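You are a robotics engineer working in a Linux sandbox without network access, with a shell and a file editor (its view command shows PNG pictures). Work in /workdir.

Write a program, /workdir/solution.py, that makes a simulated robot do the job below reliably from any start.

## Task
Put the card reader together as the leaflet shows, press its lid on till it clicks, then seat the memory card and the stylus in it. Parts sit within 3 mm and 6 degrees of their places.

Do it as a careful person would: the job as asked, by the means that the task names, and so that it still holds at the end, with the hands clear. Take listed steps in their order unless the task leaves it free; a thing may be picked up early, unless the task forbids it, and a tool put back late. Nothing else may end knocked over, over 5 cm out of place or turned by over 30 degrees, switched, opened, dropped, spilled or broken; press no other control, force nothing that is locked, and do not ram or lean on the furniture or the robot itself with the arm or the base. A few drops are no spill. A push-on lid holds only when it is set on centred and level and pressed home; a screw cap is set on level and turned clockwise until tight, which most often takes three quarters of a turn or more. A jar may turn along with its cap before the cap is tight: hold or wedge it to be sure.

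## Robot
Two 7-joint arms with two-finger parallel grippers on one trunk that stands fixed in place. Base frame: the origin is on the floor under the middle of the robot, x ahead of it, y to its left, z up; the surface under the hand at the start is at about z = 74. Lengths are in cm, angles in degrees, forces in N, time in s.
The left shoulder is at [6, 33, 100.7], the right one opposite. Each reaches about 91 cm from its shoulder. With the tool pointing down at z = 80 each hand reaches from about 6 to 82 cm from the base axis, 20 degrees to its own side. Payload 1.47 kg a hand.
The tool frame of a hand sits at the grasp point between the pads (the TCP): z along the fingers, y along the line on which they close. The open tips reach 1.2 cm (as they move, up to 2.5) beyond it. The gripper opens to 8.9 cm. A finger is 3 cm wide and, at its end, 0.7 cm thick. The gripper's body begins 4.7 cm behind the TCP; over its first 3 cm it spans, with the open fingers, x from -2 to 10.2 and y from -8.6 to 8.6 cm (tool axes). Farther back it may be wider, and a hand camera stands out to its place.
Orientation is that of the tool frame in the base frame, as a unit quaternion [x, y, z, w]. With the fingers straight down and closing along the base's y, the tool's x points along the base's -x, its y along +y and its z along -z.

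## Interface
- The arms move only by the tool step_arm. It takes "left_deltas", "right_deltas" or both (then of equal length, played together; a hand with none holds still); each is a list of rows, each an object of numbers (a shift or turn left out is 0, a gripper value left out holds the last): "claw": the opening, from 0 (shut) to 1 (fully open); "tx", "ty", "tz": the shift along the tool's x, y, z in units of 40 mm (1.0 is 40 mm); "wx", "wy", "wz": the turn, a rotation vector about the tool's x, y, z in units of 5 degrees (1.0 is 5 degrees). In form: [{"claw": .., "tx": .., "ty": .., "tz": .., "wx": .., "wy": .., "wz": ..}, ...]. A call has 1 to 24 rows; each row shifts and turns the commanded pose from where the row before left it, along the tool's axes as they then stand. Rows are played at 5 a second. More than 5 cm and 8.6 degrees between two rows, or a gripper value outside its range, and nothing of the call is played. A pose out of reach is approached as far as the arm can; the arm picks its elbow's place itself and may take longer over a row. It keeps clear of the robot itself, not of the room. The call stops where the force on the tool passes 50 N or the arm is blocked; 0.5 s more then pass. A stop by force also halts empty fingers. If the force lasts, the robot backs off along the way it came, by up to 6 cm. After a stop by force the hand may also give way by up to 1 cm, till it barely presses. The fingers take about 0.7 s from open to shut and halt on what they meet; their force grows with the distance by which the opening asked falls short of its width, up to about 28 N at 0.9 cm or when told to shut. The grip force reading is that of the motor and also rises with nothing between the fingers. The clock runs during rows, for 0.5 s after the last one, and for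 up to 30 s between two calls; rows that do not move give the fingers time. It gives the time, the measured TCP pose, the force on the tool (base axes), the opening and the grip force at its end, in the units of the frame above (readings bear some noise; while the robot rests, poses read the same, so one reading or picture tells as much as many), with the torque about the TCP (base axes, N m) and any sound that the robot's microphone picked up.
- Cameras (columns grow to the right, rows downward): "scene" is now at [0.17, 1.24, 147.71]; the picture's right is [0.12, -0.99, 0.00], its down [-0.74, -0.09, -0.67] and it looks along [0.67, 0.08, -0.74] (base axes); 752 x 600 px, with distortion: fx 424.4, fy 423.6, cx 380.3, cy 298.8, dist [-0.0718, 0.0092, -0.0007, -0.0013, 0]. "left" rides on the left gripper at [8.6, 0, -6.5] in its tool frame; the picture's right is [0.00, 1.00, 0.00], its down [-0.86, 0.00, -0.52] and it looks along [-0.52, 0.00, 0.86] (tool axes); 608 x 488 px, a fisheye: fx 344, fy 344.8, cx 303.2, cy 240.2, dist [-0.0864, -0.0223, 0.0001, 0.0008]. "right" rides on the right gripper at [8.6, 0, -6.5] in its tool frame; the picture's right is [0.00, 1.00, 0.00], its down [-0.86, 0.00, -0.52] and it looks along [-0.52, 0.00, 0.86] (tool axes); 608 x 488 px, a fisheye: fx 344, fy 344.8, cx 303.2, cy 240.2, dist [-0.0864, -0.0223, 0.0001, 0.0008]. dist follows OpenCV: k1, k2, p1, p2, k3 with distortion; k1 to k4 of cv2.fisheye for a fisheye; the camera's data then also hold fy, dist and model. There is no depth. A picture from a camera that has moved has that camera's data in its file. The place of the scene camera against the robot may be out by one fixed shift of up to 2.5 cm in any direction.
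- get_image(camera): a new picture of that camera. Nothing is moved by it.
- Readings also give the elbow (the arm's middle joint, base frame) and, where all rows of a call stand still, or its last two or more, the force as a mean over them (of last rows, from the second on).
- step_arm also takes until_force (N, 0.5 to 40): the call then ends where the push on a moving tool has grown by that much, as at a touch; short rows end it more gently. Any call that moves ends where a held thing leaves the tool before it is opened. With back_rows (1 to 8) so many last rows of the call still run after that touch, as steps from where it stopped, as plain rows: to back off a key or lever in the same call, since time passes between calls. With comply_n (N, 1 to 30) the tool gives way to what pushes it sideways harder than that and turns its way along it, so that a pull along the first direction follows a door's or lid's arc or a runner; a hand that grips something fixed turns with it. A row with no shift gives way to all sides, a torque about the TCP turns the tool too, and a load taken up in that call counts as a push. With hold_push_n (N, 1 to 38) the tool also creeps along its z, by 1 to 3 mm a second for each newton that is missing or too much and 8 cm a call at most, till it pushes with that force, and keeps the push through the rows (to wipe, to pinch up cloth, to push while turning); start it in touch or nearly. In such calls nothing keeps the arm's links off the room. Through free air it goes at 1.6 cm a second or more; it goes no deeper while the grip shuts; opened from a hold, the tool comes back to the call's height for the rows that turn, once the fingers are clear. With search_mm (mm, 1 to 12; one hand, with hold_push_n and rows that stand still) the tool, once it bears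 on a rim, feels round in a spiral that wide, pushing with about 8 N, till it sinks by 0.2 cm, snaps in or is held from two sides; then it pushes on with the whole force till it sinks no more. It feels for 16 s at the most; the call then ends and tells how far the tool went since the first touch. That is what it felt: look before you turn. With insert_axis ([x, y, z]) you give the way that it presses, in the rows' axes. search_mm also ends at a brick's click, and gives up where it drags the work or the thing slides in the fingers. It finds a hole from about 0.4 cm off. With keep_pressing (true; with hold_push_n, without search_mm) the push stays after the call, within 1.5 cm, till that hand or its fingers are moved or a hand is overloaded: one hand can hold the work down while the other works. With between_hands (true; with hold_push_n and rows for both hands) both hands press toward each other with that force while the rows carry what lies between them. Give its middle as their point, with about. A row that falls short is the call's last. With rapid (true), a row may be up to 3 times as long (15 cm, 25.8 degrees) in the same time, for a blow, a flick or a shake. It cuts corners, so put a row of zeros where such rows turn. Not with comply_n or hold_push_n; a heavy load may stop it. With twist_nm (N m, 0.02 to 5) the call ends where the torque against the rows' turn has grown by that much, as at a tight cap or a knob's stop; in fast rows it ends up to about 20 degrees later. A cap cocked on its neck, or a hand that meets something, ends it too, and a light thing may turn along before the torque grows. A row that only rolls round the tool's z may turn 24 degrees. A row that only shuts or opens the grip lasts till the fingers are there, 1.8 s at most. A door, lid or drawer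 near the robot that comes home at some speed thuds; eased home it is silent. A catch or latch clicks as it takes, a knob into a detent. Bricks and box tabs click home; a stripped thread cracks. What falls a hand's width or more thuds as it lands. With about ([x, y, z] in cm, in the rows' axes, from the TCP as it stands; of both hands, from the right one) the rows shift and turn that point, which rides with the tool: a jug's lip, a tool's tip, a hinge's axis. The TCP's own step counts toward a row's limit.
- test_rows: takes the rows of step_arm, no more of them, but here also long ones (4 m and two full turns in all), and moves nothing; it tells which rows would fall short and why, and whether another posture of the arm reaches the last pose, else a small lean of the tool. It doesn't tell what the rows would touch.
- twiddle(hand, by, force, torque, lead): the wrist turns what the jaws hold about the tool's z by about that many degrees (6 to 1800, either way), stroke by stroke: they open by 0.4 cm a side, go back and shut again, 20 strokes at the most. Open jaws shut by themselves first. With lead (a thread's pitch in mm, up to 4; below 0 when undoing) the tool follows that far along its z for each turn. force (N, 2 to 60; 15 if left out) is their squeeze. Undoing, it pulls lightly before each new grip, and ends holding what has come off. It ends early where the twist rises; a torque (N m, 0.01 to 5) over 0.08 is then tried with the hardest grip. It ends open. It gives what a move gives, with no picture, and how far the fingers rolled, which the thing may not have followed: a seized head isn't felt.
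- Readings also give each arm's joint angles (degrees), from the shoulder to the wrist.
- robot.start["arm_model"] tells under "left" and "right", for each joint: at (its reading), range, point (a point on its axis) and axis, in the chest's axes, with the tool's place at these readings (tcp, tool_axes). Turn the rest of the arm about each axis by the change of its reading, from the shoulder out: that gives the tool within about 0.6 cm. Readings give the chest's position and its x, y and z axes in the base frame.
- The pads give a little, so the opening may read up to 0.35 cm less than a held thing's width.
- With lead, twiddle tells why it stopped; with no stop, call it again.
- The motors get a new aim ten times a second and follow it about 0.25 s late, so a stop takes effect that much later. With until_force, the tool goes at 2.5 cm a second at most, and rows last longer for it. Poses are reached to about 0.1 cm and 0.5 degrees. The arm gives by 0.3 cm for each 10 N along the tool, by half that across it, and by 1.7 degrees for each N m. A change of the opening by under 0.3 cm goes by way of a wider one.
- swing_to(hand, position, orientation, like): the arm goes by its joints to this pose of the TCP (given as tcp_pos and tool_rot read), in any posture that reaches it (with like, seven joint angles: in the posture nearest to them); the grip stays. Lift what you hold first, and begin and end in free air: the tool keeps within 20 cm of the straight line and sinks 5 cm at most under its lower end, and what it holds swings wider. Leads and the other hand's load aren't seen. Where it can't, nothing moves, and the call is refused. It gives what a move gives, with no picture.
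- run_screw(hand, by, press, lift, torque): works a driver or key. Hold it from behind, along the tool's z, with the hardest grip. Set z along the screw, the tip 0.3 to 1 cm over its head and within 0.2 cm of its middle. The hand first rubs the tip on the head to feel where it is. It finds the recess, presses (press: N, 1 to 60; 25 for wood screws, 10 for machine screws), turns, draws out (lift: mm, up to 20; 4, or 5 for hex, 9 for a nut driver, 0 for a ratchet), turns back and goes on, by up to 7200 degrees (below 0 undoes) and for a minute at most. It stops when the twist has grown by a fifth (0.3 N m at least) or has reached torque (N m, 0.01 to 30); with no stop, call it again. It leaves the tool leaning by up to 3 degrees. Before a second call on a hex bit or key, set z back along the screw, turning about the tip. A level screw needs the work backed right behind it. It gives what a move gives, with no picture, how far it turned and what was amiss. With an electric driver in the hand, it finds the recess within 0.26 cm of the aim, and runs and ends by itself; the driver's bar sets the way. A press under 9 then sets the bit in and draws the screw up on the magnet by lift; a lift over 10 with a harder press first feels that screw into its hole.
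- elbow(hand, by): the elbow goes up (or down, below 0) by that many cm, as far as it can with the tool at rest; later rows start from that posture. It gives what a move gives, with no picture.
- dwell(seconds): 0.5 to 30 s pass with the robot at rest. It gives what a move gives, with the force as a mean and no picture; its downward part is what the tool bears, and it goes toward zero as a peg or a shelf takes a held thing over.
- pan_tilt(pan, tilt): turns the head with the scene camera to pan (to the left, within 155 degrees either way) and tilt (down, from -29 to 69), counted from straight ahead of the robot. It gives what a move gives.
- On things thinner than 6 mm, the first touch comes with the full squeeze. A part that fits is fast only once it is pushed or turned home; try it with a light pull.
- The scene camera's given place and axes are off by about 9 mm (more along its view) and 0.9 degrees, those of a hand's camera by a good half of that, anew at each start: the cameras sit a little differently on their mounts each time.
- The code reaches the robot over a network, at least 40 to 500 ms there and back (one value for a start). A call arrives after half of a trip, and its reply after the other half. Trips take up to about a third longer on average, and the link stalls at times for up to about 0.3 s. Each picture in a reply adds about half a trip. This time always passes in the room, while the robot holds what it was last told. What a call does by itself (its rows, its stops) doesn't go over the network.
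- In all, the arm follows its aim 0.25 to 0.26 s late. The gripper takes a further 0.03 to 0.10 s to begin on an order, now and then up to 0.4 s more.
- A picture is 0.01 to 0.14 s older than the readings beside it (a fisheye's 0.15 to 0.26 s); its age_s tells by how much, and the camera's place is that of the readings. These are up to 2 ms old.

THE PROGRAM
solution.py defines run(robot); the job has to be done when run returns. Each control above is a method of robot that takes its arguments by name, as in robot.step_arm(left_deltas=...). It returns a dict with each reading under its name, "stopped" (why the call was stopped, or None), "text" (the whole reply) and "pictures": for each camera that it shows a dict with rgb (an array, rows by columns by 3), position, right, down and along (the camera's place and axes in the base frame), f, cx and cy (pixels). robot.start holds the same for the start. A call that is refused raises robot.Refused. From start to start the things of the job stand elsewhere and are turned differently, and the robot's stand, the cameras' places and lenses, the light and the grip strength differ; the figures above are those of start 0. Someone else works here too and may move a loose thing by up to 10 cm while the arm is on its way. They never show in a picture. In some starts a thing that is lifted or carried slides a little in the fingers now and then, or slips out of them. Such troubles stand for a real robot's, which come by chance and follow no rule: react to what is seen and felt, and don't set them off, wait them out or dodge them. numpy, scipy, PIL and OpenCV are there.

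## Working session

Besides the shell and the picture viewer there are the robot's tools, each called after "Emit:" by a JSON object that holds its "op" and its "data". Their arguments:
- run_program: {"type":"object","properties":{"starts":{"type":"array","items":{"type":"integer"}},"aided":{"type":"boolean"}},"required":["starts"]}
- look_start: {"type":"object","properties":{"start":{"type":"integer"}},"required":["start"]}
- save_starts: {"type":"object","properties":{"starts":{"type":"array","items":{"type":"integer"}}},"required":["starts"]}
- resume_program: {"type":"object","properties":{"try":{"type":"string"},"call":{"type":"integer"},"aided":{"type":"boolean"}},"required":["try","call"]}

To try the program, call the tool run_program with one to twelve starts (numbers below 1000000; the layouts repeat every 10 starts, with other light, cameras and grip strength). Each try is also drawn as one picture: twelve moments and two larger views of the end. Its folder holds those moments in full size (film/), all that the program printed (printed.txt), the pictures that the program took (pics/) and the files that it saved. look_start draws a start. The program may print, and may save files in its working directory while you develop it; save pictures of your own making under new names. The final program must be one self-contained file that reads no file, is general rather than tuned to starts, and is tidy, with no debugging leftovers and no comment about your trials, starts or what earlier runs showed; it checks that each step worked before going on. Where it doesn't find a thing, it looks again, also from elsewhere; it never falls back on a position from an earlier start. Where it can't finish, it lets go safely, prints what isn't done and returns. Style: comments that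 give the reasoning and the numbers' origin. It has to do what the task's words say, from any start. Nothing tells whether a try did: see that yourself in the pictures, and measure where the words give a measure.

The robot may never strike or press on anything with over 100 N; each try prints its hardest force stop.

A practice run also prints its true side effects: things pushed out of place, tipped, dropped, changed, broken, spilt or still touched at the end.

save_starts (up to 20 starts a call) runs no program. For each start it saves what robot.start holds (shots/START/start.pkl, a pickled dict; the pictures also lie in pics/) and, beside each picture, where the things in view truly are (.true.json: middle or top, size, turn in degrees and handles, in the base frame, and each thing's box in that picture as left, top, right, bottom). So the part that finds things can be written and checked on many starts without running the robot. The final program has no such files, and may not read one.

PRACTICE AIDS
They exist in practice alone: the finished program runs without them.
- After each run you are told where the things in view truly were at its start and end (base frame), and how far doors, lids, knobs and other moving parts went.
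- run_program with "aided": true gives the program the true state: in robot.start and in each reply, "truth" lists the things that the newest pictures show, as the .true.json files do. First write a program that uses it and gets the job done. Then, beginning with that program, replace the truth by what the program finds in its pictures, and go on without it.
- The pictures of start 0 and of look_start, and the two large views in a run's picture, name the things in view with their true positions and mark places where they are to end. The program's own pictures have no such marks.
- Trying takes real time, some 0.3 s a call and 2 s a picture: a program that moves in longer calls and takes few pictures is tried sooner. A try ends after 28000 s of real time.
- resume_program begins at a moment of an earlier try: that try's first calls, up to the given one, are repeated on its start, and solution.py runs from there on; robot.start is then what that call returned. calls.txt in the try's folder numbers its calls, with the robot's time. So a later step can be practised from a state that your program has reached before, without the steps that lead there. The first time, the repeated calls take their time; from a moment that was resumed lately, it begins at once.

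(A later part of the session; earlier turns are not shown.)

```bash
            goal = self.target(arm) @ arm.load[1]
        else:
            distance, nearest = (self.neighbours(name) + [(np.inf, None)])[0]
            move = None if name == 'shell' and distance < 0.1 else self.plan(name)
            if move is None and distance < 6 and nearest != 'shell':
                return self.search(nearest) if nearest in self.lost else self.put_aside(nearest)
            if move is None:
                raise Trouble(f'there is no way to get hold of the {name}')
            arm, goal = move.arm, move.goal
            turning = name != 'shell' and self.only_turned(name)
            self.pick(name, move)
            if not turning:
                self.lift(arm)
            if name == 'shell' or not move.final:
                self.set_down(arm, goal)
                if move.final and name not in self.lost:
                    self.seated.append(name)
                return None
        if arm.load[0] == 'stylus' and self.only_turned(name):
            self.turn_in_seat(arm)
        else:
            self.insert(arm, goal)
        self.release(arm)
        if name == 'lid':
            self.press_lid(arm)
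        if self.inspect(name, arm):
            self.seated.append(name)
        return None
E
rm src/60_job.py
cat >> src/35_finding.py <<'E'


def refine_leaflet(p, views):
    """The scene camera's place may be 2.5 cm out; the hands' pictures tell better."""
    shape = SHAPES['leaflet']
    turns = [p @ pose(rot=rz(a)) for a in (0, -2, 2, -4, 4, -6, 6)]
    guess = Guess(shape, best_pose(views, shape, turns, grid(5, 5, 0.4), gap=4, toll=0.005)[1], FLAT)
    fit([guess], views, (10, 6, 3))
    return guess.pose
E
cat > dev/t5.py <<'E'
from tools import *
for s in map(int,sys.argv[1].split(',')):
    V,S,T=survey_views(s);t0=time.time()
    for k in (0,4): 
        V[k].mount.error=np.eye(4);calibrate(V[k:k+3])
    things={'leaflet':refine_leaflet(find_leaflet(S),V)}
    t=T['leaflet'];print('==',s,'leaflet',(things['leaflet']@[0,9.55,0,1])[:2]-t['centre'][:2],round(heading(things['leaflet'][:3,0])-t['yaw'],1),round(time.time()-t0,1))
    for n in SEARCH_ORDER:
        t0=time.time();g=find(n,V,things)
        if g is None: print(n,'NONE',round(time.time()-t0,1));continue
        things[n]=g.pose
        if n in T:
            t=T[n];print('%-8s'%n,np.round(g.centre-t['centre'],2),'yaw %.0f/%.0f tilt %.0f/%.0f'%(heading(g.pose[:3,0]),t['yaw'],angle_between(g.pose[:3,2],UP),t['tilt']),'agr %.2f'%g.agreement,'%.1fs'%(time.time()-t0))
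        else: print('%-8s'%n,np.round(g.pose[:3,3],1),'agr %.2f'%g.agreement,end='; ' if n!='card holder' else '\n')
    pickle.dump(things,open(f'dev/things{s}.pkl','wb'))
E
export OMP_NUM_THREADS=1; (python dev/t5.py 0,1,2,3,4 > /tmp/a.txt 2>&1 & python dev/t5.py 5,6,7,8,9 > /tmp/b.txt 2>&1; wait); cat /tmp/a.txt /tmp/b.txt
```

```text
== 0 leaflet [ 4.064 -1.412] -3.8 7.2
stand NONE 5.3
rack     [ 65.2 -19.4  74.6] agr 0.50; cradle NONE 3.2
card holder NONE 3.1
lid NONE 15.8
battery NONE 3.8
board NONE 5.7
button NONE 2.2
pipe NONE 3.2
card NONE 4.8
sleeve NONE 3.7
stylus NONE 28.6
shell NONE 14.7
== 1 leaflet [0.208 0.252] 0.3 7.1
stand    [ 72.2 -14.8  72.6] agr 0.53; rack     [63.7 -8.4 72.5] agr 0.46; cradle   [62.6 25.3 73.8] agr 0.59; card holder NONE 3.3
lid      [-0.26 -0.09  0.3 ] yaw -2/-3 tilt 1/0 agr 0.70 2.8s
battery  [ 0.05  0.02 -0.25] yaw 120/-60 tilt 0/0 agr 0.72 1.5s
board    [ 0.05  0.09 -0.01] yaw 1/1 tilt 0/0 agr 0.54 1.8s
button NONE 1.0
pipe     [-0.45  0.05 -1.28] yaw -1/44 tilt 1/0 agr 0.65 1.4s
card NONE 4.9
sleeve   [-0.76  0.11 -0.5 ] yaw -7/59 tilt 2/0 agr 0.45 2.3s
stylus NONE 29.1
shell    [0.06 0.07 0.05] yaw -64/-64 tilt 0/0 agr 0.43 11.4s
== 2 leaflet [-0.27  -0.306] 3.3 5.3
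stand    [ 77.6 -20.1  74. ] agr 0.86; rack     [ 69.1 -13.3  74. ] agr 0.75; cradle   [67.4 19.9 73.1] agr 0.49; card holder [77.1 -8.6 74. ] agr 0.62
lid      [ 0.26  0.01 -0.53] yaw 170/171 tilt 10/0 agr 0.42 5.0s
battery  [ 0.12  0.16 -1.52] yaw 30/30 tilt 1/0 agr 0.81 1.2s
board    [ 0.08  0.11 -1.31] yaw 130/130 tilt 0/0 agr 0.64 1.3s
button   [ 0.08 -0.12  0.  ] yaw 5/-2 tilt 0/0 agr 0.82 0.6s
pipe     [ 0.01 -0.08  0.  ] yaw -1/-172 tilt 0/0 agr 0.87 0.9s
card     [ 0.05 -0.03  0.07] yaw 92/-90 tilt 1/0 agr 0.70 1.1s
sleeve   [ 0.12 -0.02 -0.  ] yaw -12/-132 tilt 0/0 agr 0.59 1.6s
stylus   [ 0.16  0.06 -1.37] yaw -142/-140 tilt 93/90 agr 0.43 35.4s
shell    [ 0.23 -0.01 -1.52] yaw -122/-122 tilt 1/0 agr 0.53 12.0s
== 3 leaflet [-0.297 -0.281] -0.2 7.3
stand    [58.1 -4.9 73.3] agr 0.40; rack NONE 9.9
cradle   [57.7 30.  73.3] agr 0.48; card holder [67.1  1.6 73.2] agr 0.57
lid      [-0.3  -0.01 -0.57] yaw 173/174 tilt 1/0 agr 0.53 3.1s
battery  [-0.35 -0.11 -0.46] yaw 89/-91 tilt 2/0 agr 0.65 1.9s
board    [ 0.1  -0.06 -1.01] yaw 31/32 tilt 16/16 agr 0.70 2.4s
button   [-0.11 -0.07 -0.88] yaw 1/164 tilt 3/0 agr 0.56 1.4s
pipe NONE 2.1
card NONE 5.2
sleeve   [ 0.1  -0.01 -0.97] yaw -4/140 tilt 0/0 agr 0.81 3.0s
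stylus NONE 41.2
shell NONE 16.9
== 4 leaflet [-0.021  0.247] 2.8 7.3
stand    [ 72.5 -24.8  72.8] agr 0.54; rack     [ 64.1 -18.5  72.4] agr 0.60; cradle   [62.6 15.1 74. ] agr 0.68; card holder [ 72.  -13.2  72.8] agr 0.64
lid      [0.04 0.12 0.  ] yaw -141/-141 tilt 0/0 agr 0.58 4.6s
battery  [0.12 0.14 0.  ] yaw 90/90 tilt 0/0 agr 0.87 1.6s
board    [ 0.29  0.28 -1.76] yaw -60/-60 tilt 11/13 agr 0.50 4.1s
button   [ 0.12  0.1  -1.33] yaw 2/169 tilt 4/0 agr 0.68 2.3s
pipe     [-0.45  0.03 -0.69] yaw -0/111 tilt 6/0 agr 0.65 3.5s
card     [-0.1   0.24 -1.06] yaw -89/-90 tilt 2/0 agr 0.59 1.6s
sleeve   [ 0.03  0.19 -0.  ] yaw -13/-158 tilt 0/0 agr 0.56 2.7s
stylus NONE 37.4
shell    [ 0.24 -0.01 -0.57] yaw -97/-96 tilt 4/0 agr 0.49 16.3s
== 5 leaflet [0.298 0.208] 0.4 7.9
stand    [ 72.6 -35.1  74. ] agr 0.84; rack     [ 64.  -28.3  74. ] agr 0.79; cradle NONE 3.3
card holder [ 72.1 -23.6  74. ] agr 0.79
lid      [ 0.2  -0.02 -1.8 ] yaw 107/106 tilt 1/0 agr 0.42 13.0s
battery  [-0.35  0.12 -1.25] yaw 132/-46 tilt 6/0 agr 0.66 2.4s
board    [ 0.04 -0.05 -0.01] yaw -93/-93 tilt 0/0 agr 0.59 1.7s
button   [ 0.06 -0.01  0.  ] yaw -22/54 tilt 0/0 agr 0.88 0.6s
pipe     [ 0.01 -0.06  0.  ] yaw 7/-160 tilt 0/0 agr 0.69 2.2s
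card     [ 0.09 -0.07 -0.12] yaw -90/-90 tilt 1/0 agr 0.84 1.2s
sleeve   [-0.01 -0.03 -0.  ] yaw -10/-142 tilt 0/0 agr 0.76 0.8s
stylus   [ 0.04 -0.09  0.17] yaw 147/146 tilt 82/79 agr 0.59 5.3s
shell    [ 0.05 -0.04  0.05] yaw -86/-86 tilt 0/0 agr 0.56 2.6s
== 6 leaflet [ 0.09  -0.087] 1.0 5.8
stand    [ 67.5 -30.1  74. ] agr 0.82; rack     [ 59.  -23.5  74. ] agr 0.73; cradle   [57.3 10.  73.2] agr 0.58; card holder [ 67.  -18.6  74. ] agr 0.65
lid      [ 0.18 -0.01 -1.13] yaw 160/161 tilt 0/0 agr 0.64 5.7s
battery  [ 0.02 -0.04 -0.77] yaw 59/57 tilt 15/0 agr 0.43 2.2s
board    [-0.13 -0.05 -1.02] yaw -179/-179 tilt 1/0 agr 0.68 1.6s
button   [ 0.05 -0.   -0.  ] yaw 3/152 tilt 0/0 agr 0.94 0.7s
pipe     [ 0.03 -0.12  0.  ] yaw 7/-133 tilt 0/0 agr 0.65 3.2s
card     [-0.01 -0.08  0.01] yaw -90/-90 tilt 2/0 agr 0.61 1.5s
sleeve   [ 0.04 -0.01  0.  ] yaw 11/76 tilt 0/0 agr 0.84 0.8s
stylus   [ 0.03 -0.03  0.05] yaw -81/-81 tilt 90/90 agr 0.65 5.1s
shell    [ 0.1  -0.1   0.05] yaw 49/49 tilt 0/0 agr 0.65 13.4s
== 7 leaflet [ 0.226 -0.093] 0.6 6.2
stand    [ 72.6 -25.1  74. ] agr 0.80; rack     [ 64.  -18.6  74. ] agr 0.84; cradle   [62.6 15.  74. ] agr 0.66; card holder [ 72.  -13.6  74. ] agr 0.87
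lid      [0.09 0.03 0.  ] yaw -72/-72 tilt 0/0 agr 0.77 3.8s
battery  [ 0.03 -0.07 -0.  ] yaw 120/120 tilt 0/0 agr 0.95 1.4s
board    [ 0.03 -0.02 -0.01] yaw -146/-146 tilt 0/0 agr 0.83 2.2s
button   [ 0.07 -0.07 -0.  ] yaw -11/18 tilt 0/0 agr 0.87 0.8s
pipe     [ 0.02 -0.02 -0.  ] yaw 9/32 tilt 0/0 agr 0.89 1.1s
card     [-0.02 -0.05  0.03] yaw -89/-90 tilt 1/0 agr 0.91 2.0s
sleeve   [-0.   -0.08 -0.  ] yaw 1/93 tilt 0/0 agr 0.81 1.0s
stylus   [ 0.23 -0.13  0.05] yaw 24/28 tilt 90/90 agr 0.70 11.4s
shell    [ 0.06 -0.01  0.05] yaw 78/78 tilt 0/0 agr 0.72 3.3s
== 8 leaflet [-1.329  0.032] -0.3 6.3
stand    [ 72.4 -20.1  72.9] agr 0.69; rack     [ 63.9 -13.4  72.7] agr 0.78; cradle   [62.5 20.1 74. ] agr 0.64; card holder [71.8 -8.7 73.1] agr 0.50
lid      [0.08 0.04 0.  ] yaw 60/60 tilt 0/0 agr 0.54 3.6s
battery  [-0.02  0.17  0.  ] yaw 41/40 tilt 0/0 agr 0.83 1.2s
board    [ 0.06  0.2  -0.01] yaw -134/-134 tilt 0/0 agr 0.55 3.2s
button   [ 0.05  0.05 -0.  ] yaw -1/123 tilt 0/0 agr 0.58 1.6s
pipe     [-0.23 -0.07 -1.13] yaw 165/-170 tilt 83/90 agr 0.61 1.9s
card     [-0.13 -0.08 -1.08] yaw 90/-90 tilt 5/8 agr 0.68 1.5s
sleeve   [ 0.25  0.04 -0.47] yaw 0/-179 tilt 2/0 agr 0.41 1.4s
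stylus NONE 31.9
shell    [-0.3  -0.13 -1.09] yaw -75/-75 tilt 0/0 agr 0.62 4.3s
== 9 leaflet [-1.442 -0.037] -0.6 5.2
stand    [ 67.1 -19.9  72.6] agr 0.60; rack     [ 58.5 -13.2  73.6] agr 0.65; cradle   [57.2 19.8 73.1] agr 0.52; card holder [66.4 -8.3 73.3] agr 0.55
lid      [-0.37  0.03 -0.96] yaw -14/-14 tilt 1/0 agr 0.56 2.9s
battery  [-0.48 -0.02 -1.17] yaw 149/150 tilt 1/0 agr 0.90 0.8s
board    [-0.55 -0.03 -1.26] yaw 15/16 tilt 1/0 agr 0.74 1.2s
button   [-0.41  0.05 -1.24] yaw 3/-43 tilt 1/0 agr 0.69 1.3s
pipe     [-0.67  0.   -0.6 ] yaw -5/-33 tilt 1/0 agr 0.69 0.9s
card     [-0.45  0.18 -1.16] yaw -88/-90 tilt 4/0 agr 0.75 1.1s
sleeve   [-0.47  0.05 -0.84] yaw -2/127 tilt 3/0 agr 0.47 1.6s
stylus NONE 35.8
shell    [-0.44  0.01 -0.57] yaw -84/-84 tilt 3/0 agr 0.48 15.8s
```

```bash
cd /workdir && ls -la src dev runs && wc -l src/*.py && cat src/10_geometry.py src/20_parts.py
```

```text
dev:
total 244
drwxr-xr-x 2 agent agent  4096 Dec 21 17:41 .
drwxr-xr-x 9 agent agent  4096 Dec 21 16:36 ..
-rw-r--r-- 1 agent agent 11816 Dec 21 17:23 30_old.txt
-rw-r--r-- 1 agent agent  2962 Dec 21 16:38 base.py
-rwxr-xr-x 1 agent agent   108 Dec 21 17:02 build.sh
-rw-r--r-- 1 agent agent  1792 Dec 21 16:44 c1.py
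-rw-r--r-- 1 agent agent  2361 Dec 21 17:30 debug.py
-rw-r--r-- 1 agent agent   694 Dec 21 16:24 e1.py
-rw-r--r-- 1 agent agent   972 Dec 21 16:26 e2.py
-rw-r--r-- 1 agent agent  2003 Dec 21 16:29 e3.py
-rw-r--r-- 1 agent agent   704 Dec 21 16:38 e4.py
-rw-r--r-- 1 agent agent   876 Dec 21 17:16 logs.py
-rw-r--r-- 1 agent agent  1376 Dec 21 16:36 m1.py
-rw-r--r-- 1 agent agent  1728 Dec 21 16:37 m2.py
-rw-r--r-- 1 agent agent  2006 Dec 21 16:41 m3.py
-rw-r--r-- 1 agent agent   682 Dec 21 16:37 m4.py
-rw-r--r-- 1 agent agent   706 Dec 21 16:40 m5.py
-rw-r--r-- 1 agent agent  2601 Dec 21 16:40 m6.py
-rw-r--r-- 1 agent agent   278 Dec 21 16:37 m6left.pkl
-rw-r--r-- 1 agent agent   278 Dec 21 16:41 m6right.pkl
-rw-r--r-- 1 agent agent  2672 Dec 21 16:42 m7.py
-rw-r--r-- 1 agent agent   278 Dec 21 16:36 m7left.pkl
-rw-r--r-- 1 agent agent   278 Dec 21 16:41 m7right.pkl
-rw-r--r-- 1 agent agent  1426 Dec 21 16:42 m8.py
-rw-r--r-- 1 agent agent   553 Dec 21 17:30 mk006.py
-rw-r--r-- 1 agent agent  3453 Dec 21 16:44 mounts005.pkl
-rw-r--r-- 1 agent agent  4505 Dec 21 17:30 state.py
-rw-r--r-- 1 agent agent   240 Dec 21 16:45 t1.py
-rw-r--r-- 1 agent agent   855 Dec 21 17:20 t10.py
-rw-r--r-- 1 agent agent  1511 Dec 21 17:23 t11.py
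-rw-r--r-- 1 agent agent   725 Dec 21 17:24 t12.py
-rw-r--r-- 1 agent agent   369 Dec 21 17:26 t13.py
-rw-r--r-- 1 agent agent  1579 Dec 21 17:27 t14.py
-rw-r--r-- 1 agent agent   673 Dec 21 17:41 t15.py
-rw-r--r-- 1 agent agent  1054 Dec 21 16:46 t2.py
-rw-r--r-- 1 agent agent   436 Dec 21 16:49 t3.py
-rw-r--r-- 1 agent agent  1192 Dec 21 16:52 t4.py
-rw-r--r-- 1 agent agent   985 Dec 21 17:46 t5.py
-rw-r--r-- 1 agent agent   976 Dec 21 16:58 t6.py
-rw-r--r-- 1 agent agent   749 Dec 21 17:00 t7.py
-rw-r--r-- 1 agent agent  1072 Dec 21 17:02 t8.py
-rw-r--r-- 1 agent agent   691 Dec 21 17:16 t9.py
-rw-r--r-- 1 agent agent   459 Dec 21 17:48 things0.pkl
-rw-r--r-- 1 agent agent  1804 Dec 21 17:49 things1.pkl
-rw-r--r-- 1 agent agent  2483 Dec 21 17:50 things2.pkl
-rw-r--r-- 1 agent agent  1645 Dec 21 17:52 things3.pkl
-rw-r--r-- 1 agent agent  2314 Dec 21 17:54 things4.pkl
-rw-r--r-- 1 agent agent  2314 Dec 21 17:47 things5.pkl
-rw-r--r-- 1 agent agent  2483 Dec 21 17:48 things6.pkl
-rw-r--r-- 1 agent agent  2483 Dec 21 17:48 things7.pkl
-rw-r--r-- 1 agent agent  2314 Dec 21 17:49 things8.pkl
-rw-r--r-- 1 agent agent  2314 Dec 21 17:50 things9.pkl
-rw-r--r-- 1 agent agent  4890 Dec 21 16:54 tools.py
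-rw-r--r-- 1 agent agent  1916 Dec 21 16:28 vis.py
-rw-r--r-- 1 agent agent  3649 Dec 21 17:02 x1.py
-rw-r--r-- 1 agent agent  1128 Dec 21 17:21 x2.py
-rw-r--r-- 1 agent agent  1100 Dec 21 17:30 x3.py

runs:
total 72
drwxr-xr-x 18 agent agent 4096 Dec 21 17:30 .
drwxr-xr-x  9 agent agent 4096 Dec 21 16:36 ..
drwxr-xr-x  4 agent agent 4096 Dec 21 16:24 002_start0
drwxr-xr-x  4 agent agent 4096 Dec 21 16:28 003_start7
drwxr-xr-x  4 agent agent 4096 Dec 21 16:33 004_start6
drwxr-xr-x  4 agent agent 4096 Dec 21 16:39 005_start0
drwxr-xr-x  4 agent agent 4096 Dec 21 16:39 005_start1
drwxr-xr-x  4 agent agent 4096 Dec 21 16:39 005_start2
drwxr-xr-x  4 agent agent 4096 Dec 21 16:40 005_start3
drwxr-xr-x  4 agent agent 4096 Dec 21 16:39 005_start4
drwxr-xr-x  4 agent agent 4096 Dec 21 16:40 005_start5
drwxr-xr-x  4 agent agent 4096 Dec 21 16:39 005_start6
drwxr-xr-x  4 agent agent 4096 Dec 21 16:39 005_start7
drwxr-xr-x  4 agent agent 4096 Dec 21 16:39 005_start8
drwxr-xr-x  4 agent agent 4096 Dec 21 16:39 005_start9
drwxr-xr-x  4 agent agent 4096 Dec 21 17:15 006_start7
drwxr-xr-x  4 agent agent 4096 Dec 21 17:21 007_start7
drwxr-xr-x  4 agent agent 4096 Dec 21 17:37 008_start7

src:
total 108
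drwxr-xr-x 2 agent agent  4096 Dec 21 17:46 .
drwxr-xr-x 9 agent agent  4096 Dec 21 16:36 ..
-rw-r--r-- 1 agent agent  7587 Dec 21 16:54 10_geometry.py
-rw-r--r-- 1 agent agent  4615 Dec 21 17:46 20_parts.py
-rw-r--r-- 1 agent agent  3164 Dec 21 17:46 25_hand.py
-rw-r--r-- 1 agent agent 12729 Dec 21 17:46 30_vision.py
-rw-r--r-- 1 agent agent 11225 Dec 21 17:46 35_finding.py
-rw-r--r-- 1 agent agent 10990 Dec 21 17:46 40_arm.py
-rw-r--r-- 1 agent agent  8241 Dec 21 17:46 50_grasps.py
-rw-r--r-- 1 agent agent  9429 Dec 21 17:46 60_cell.py
-rw-r--r-- 1 agent agent 15949 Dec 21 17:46 70_job.py
  195 src/10_geometry.py
   89 src/20_parts.py
   65 src/25_hand.py
  243 src/30_vision.py
  227 src/35_finding.py
  220 src/40_arm.py
  157 src/50_grasps.py
  194 src/60_cell.py
  306 src/70_job.py
 1696 total
import functools
import itertools
import time

import cv2
import numpy as np
from scipy.spatial.transform import Rotation

# ---------------------------------------------------------------------------
# Geometry. Lengths are in cm, angles in degrees, poses are 4 x 4 matrices.
# ---------------------------------------------------------------------------
TABLE = 74.0  # height of the work surface, from the robot's description
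UP = np.array([0.0, 0.0, 1.0])


def pose(at=(0, 0, 0), rot=None):
    out = np.eye(4)
    out[:3, 3] = at
    if rot is not None:
        out[:3, :3] = rot
    return out


def spin(vector):
    """Rotation matrix of a rotation vector given in degrees."""
    return cv2.Rodrigues(np.radians(np.asarray(vector, float)))[0]


def rx(angle):
    return spin([angle, 0, 0])


def ry(angle):
    return spin([0, angle, 0])


def rz(angle):
    return spin([0, 0, angle])


def turn_vector(rot):
    return np.degrees(Rotation.from_matrix(rot).as_rotvec())


def inverse(p):
    return pose(-p[:3, :3].T @ p[:3, 3], p[:3, :3].T)


def apply(p, points):
    return np.asarray(points, float) @ p[:3, :3].T + p[:3, 3]


def shifted(p, by):
    return pose(p[:3, 3] + by, p[:3, :3])


def norm(vector, axis=None):
    return np.linalg.norm(vector, axis=axis)


def unit(vector):
    vector = np.asarray(vector, float)
    return vector / (np.linalg.norm(vector, axis=-1, keepdims=True) + 1e-12)


def angle_between(a, b):
    return np.degrees(np.arccos(np.clip(unit(a) @ unit(b), -1, 1)))


def wrap(angle):
    return (angle + 180) % 360 - 180


def heading(vector):
    return np.degrees(np.arctan2(vector[1], vector[0]))


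def least_turn(a, b):
    """The smallest rotation that takes direction a to direction b."""
    axis = np.cross(a, b)
    if norm(axis) < 1e-9:
        axis = np.cross(a, [0.6, 0.48, 0.64])
    return spin(unit(axis) * angle_between(a, b))


# ---------------------------------------------------------------------------
# Shapes: convex solids with convex cuts, good for ray casting and for edges.
# ---------------------------------------------------------------------------
def rect(x0, x1, y0, y1, corner=0.0):
    if not corner:
        return np.array([[x0, y0], [x1, y0], [x1, y1], [x0, y1]], float)
    c = corner
    return np.array([[x0 + c, y0], [x1 - c, y0], [x1, y0 + c], [x1, y1 - c],
                     [x1 - c, y1], [x0 + c, y1], [x0, y1 - c], [x0, y0 + c]], float)


def oblong(length, width, corner=0.0, x=0.0, y=0.0):
    return rect(x - length / 2, x + length / 2, y - width / 2, y + width / 2, corner)


def disc(diameter, x=0.0, y=0.0, sides=20):
    a = np.arange(sides) * 2 * np.pi / sides
    # The corners stand out a little, so that the polygon has the circle's mean radius.
    radius = diameter / 2 * (1 + (np.pi / sides) ** 2 / 3)
    return np.stack([x + radius * np.cos(a), y + radius * np.sin(a)], 1)


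class Solid:
    """A convex body through a stack of (height, outline) rings."""

    def __init__(self, rings, colour=None, cuts=(), place=None):
        self.colour, self.cuts = colour, list(cuts)
        v = np.array([np.c_[outline, np.full(len(outline), z)] for z, outline in rings])
        ahead = np.roll(v, -1, 1)
        side = unit(np.cross(ahead[:-1] - v[:-1] + ahead[1:] - v[1:], v[1:] - v[:-1]))
        cap = np.tile(UP, (1, v.shape[1], 1))
        faces = np.concatenate([-cap, side, cap])
        # An edge is its two ends and the normals of the faces that meet there.
        around = np.stack([v, ahead, faces[:-1], faces[1:]], 2).reshape(-1, 4, 3)
        upright = np.stack([v[:-1], v[1:], side, np.roll(side, 1, 1)], 2).reshape(-1, 4, 3)
        self.edges = np.concatenate([around, upright])
        self.normals = np.vstack([side.reshape(-1, 3), -UP, UP])
        on_face = np.vstack([v[:-1].reshape(-1, 3), v[0, 0], v[-1, 0]])
        self.corners = v.reshape(-1, 3)
        if place is not None:
            self.edges = self.edges @ place[:3, :3].T
            self.edges[:, :2] += place[:3, 3]
            self.normals = self.normals @ place[:3, :3].T
            on_face, self.corners = apply(place, on_face), apply(place, self.corners)
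        self.offsets = (self.normals * on_face).sum(1)
        self.centre = self.corners.mean(0)
        self.radius = norm(self.corners - self.centre, 1).max()

    def span(self, origin, rays):
        """Where each ray enters and leaves, and through which faces."""
        slope = rays @ self.normals.T
        slope[np.abs(slope) < 1e-9] = 1e-9
        t = (self.offsets - self.normals @ origin) / slope
        enter, leave = np.where(slope < 0, t, -np.inf), np.where(slope > 0, t, np.inf)
        first, last = enter.argmax(1), leave.argmin(1)
        rows = np.arange(len(rays))
        return enter[rows, first], leave[rows, last], first, last

    def outside(self, points):
        """About how far points lie outside the body, cuts left aside (inside: below 0)."""
        return (points @ self.normals.T - self.offsets).max(-1)


def prism(outline, z0, z1, colour=None, cuts=(), place=None):
    return Solid([(z0, outline), (z1, outline)], colour, cuts, place)


def turned(profile, colour=None, x=0.0, y=0.0, cuts=(), place=None, sides=20):
    """A round body from (height, diameter) pairs."""
    return Solid([(z, disc(d, x, y, sides)) for z, d in profile], colour, cuts, place)


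class Shape:
    """Solids in a thing's own frame, with points along their edges to look for."""

    def __init__(self, solids, spacing=0.15):
        self.solids = solids
        edges = np.concatenate([part.edges for s in solids for part in [s] + s.cuts])
        hollow = np.concatenate([np.full(len(part.edges), part is not s)
                                 for s in solids for part in [s] + s.cuts])
        count = np.maximum(1, np.round(norm(edges[:, 1] - edges[:, 0], 1) / spacing)).astype(int)
        self.edge = np.repeat(np.arange(len(edges)), count)
        self.share = np.concatenate([(np.arange(n) + 0.5) / n for n in count])
        e = edges[self.edge]
        self.points = e[:, 0] + self.share[:, None] * (e[:, 1] - e[:, 0])
        self.tangents, self.faces = unit(e[:, 1] - e[:, 0]), e[:, 2:]
        # Faces that meet at under 25 degrees are facets of a round surface.
        self.crease = (e[:, 2] * e[:, 3]).sum(1) < np.cos(np.radians(25))
        self.hollow = hollow[self.edge]
        self.corners = np.vstack([s.corners for s in solids])
        self.centre = (self.corners.min(0) + self.corners.max(0)) / 2
        self.radius = norm(self.corners - self.centre, 1).max()

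    def cast(self, origin, rays):
        """Distance, surface normal and colour of what each ray meets first."""
        depth = np.full(len(rays), np.inf)
        normal, colour = np.zeros((len(rays), 3)), np.zeros((len(rays), 3))
        for s in self.solids:
            to = s.centre - origin
            near = np.flatnonzero(to @ to - (rays @ to) ** 2 < s.radius ** 2)
            t, end, face, _ = s.span(origin, rays[near])
            met = (t < end) & (t > 0) & (t < depth[near])
            near, t, end, n = near[met], t[met], end[met], s.normals[face[met]]
            spans = [(cut, cut.span(origin, rays[near])) for cut in s.cuts]
            for cut, (t0, t1, _, last) in spans + spans[::-1]:
                through = (t0 < t + 1e-4) & (t < t1)
                t[through], n[through] = t1[through], -cut.normals[last[through]]
            met = (t < end - 1e-4) & (t < depth[near])
            depth[near[met]], normal[near[met]], colour[near[met]] = t[met], n[met], s.colour
        return depth, normal, colour


# ---------------------------------------------------------------------------
# The parts, measured in close-up pictures. Each has its origin in the middle of
# its foot; x runs along the reader toward the battery, y away from the buttons.
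# Colours are those of a top face, as shares of the table's red, green and blue.
# ---------------------------------------------------------------------------
GREY, BLACK, WHITE = (0.66, 0.66, 0.66), (0.27, 0.27, 0.27), (1.45, 1.42, 1.4)
GREEN, BLUE, RED, MINT = (0.42, 0.78, 0.48), (0.43, 0.7, 1.2), (1.35, 0.4, 0.38), (0.58, 1.25, 0.85)
BRASS, YELLOW, ORANGE = (1.15, 0.96, 0.52), (1.45, 1.2, 0.4), (1.05, 0.58, 0.38)
METAL = (np.nan,) * 3

BUTTON_AT, PIPE_AT, SLEEVE_AT, CARD_AT = (-2.7, -0.8), (-0.6, -0.9), (2.9, 1.5), (-1.6, 1.2)


def shell_shape():
    inner = oblong(8.58, 4.58)
    solids = [prism(oblong(9.6, 5.6, 0.1), 0, 0.3, GREY),
              prism(oblong(9.0, 5.0, 0.08), 0.3, 1.2, GREY, [prism(inner, 0.3, 1.2)]),
              prism(rect(1.5, 4.29, -2.29, 2.29), 0.3, 0.88, GREY,
                    [prism(oblong(2.48, 2.87, 0, 2.9, -0.8), 0.3, 0.88),
                     prism(disc(1.18, *SLEEVE_AT), 0.3, 0.88)])]
    solids += [prism(disc(0.7, x, y, 16), 0.3, 0.7, GREY) for x in (-3.7, 0.9) for y in (-1.7, 1.7)]
    solids += [turned([(0.7, 0.34), (1.22, 0.34), (1.3, 0.2)], GREY, x, y, sides=12)
               for x, y in ((-3.7, -1.7), (0.9, 1.7))]
    return Shape(solids)


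def board_shape():
    holes = [prism(disc(0.42, 2.3 * s, 1.7 * s, 12), 0, 0.16) for s in (-1, 1)]
    chips = [(2.17, 0.05, 0.7, 0.9), (-2.28, 0.45, 0.5, 0.5), (-0.8, 0.3, 0.8, 0.4)]
    return Shape([prism(oblong(5.5, 4.3, 0.08), 0, 0.16, GREEN, holes),
                  prism(oblong(3.0, 0.78, 0, -0.2, 1.2), 0.16, 1.58, METAL),
                  prism(oblong(2.48, 0.27, 0, -0.2, 1.2), 1.58, 1.585, BLACK),
                  prism(disc(1.4, 0.8, -0.9), 0.16, 0.8, BLACK,
                        [prism(disc(1.06, 0.8, -0.9), 0.16, 0.8)]),
                  prism(oblong(1.0, 1.0, 0, -1.3, -0.8), 0.16, 0.55, BLACK),
                  prism(disc(0.38, -1.3, -0.8, 12), 0.55, 1.11, (1.2, 1.2, 1.15))]
                 + [prism(oblong(a, b, 0, x, y), 0.16, 0.2, BLACK) for x, y, a, b in chips])


def lid_shape():
    # The holes are drawn as dark plugs under their bevels, which is how they look.
    holes = ((1.4, BUTTON_AT), (1.1, PIPE_AT), (1.2, SLEEVE_AT))
    bevels = [turned([(2.31, d), (2.4, d + 0.18)], None, *at) for d, at in holes]
    return Shape([prism(oblong(9.6, 5.6, 0.12), 0, 2.4, WHITE, bevels),
                  prism(oblong(2.6, 0.35, 0, *CARD_AT), 2.4, 2.405, BLACK)]
                 + [prism(disc(d, *at), 2.31, 2.315, BLACK) for d, at in holes])


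def stylus_shape():
    cones = [turned([(1.35, 0.65), (1.95, 0.05)], BLACK, place=pose([0, 0, 5.75], ry(a)), sides=12)
             for a in (90, -90)]
    return Shape([prism(disc(0.45, sides=16), 0, 3.75, METAL),
                  prism(oblong(1.4, 1.4, 0.08), 3.75, 4.95, BLACK),
                  prism(oblong(1.8, 1.9, 0.2), 4.95, 5.33, BLACK),
                  prism(oblong(2.68, 2.1, 0.3), 5.33, 6.9, BLACK)] + cones)


def leaflet_shape():
    # A sheet that leans back by 30 degrees; its origin is the middle of its lower edge.
    lean = pose([0, 0, 0.3], rx(-30))
    return Shape([prism(rect(-21, 21, 0, 0.3), 0, 30.2, (1.75, 1.68, 1.56), place=lean)], 0.5)


def holder_shape(plate, blocks):
    """An orange holder: a plate screwed to the table, with (length, x, height) blocks on it."""
    length, width = plate
    return Shape([prism(oblong(length, width), 0, 0.2, ORANGE)]
                 + [prism(oblong(a, width, 0, x), 0.2, z, ORANGE) for a, x, z in blocks], 0.25)


SHAPES = {
    'shell': shell_shape(),
    'board': board_shape(),
    'battery': Shape([prism(oblong(2.4, 2.8), 0, 1.8, BLUE)]),
    'sleeve': Shape([prism(disc(1.1), 0, 2.8, BRASS, [prism(disc(0.62, sides=12), 0, 2.8)])], 0.08),
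    'button': Shape([turned([(0, 1.28), (2.05, 1.28), (2.2, 1.0)], RED)], 0.08),
    'pipe': Shape([turned([(0, 0.98), (2.3, 0.98), (2.4, 0.8)], MINT)], 0.08),
    'lid': lid_shape(),
    'card': Shape([prism(oblong(2.4, 0.21), 0, 3.2, YELLOW),
                   prism(rect(-1.02, 1.02, -0.11, -0.1), 1.95, 3.05, WHITE)], 0.1),  # its label
    'stylus': stylus_shape(),
    'leaflet': leaflet_shape(),
    'rack': holder_shape((13.3, 2.55), [(10.9, 0, 0.95)]),
    'card holder': holder_shape((6.35, 1.95), [(3.55, 0, 1.23)]),
    'stand': holder_shape((8.3, 2.8), [(5.5, 0, 5.0)]),
    'cradle': holder_shape((6.2, 3.0), [(0.5, -1.35, 1.3), (0.5, 1.35, 1.3)]),
}
```

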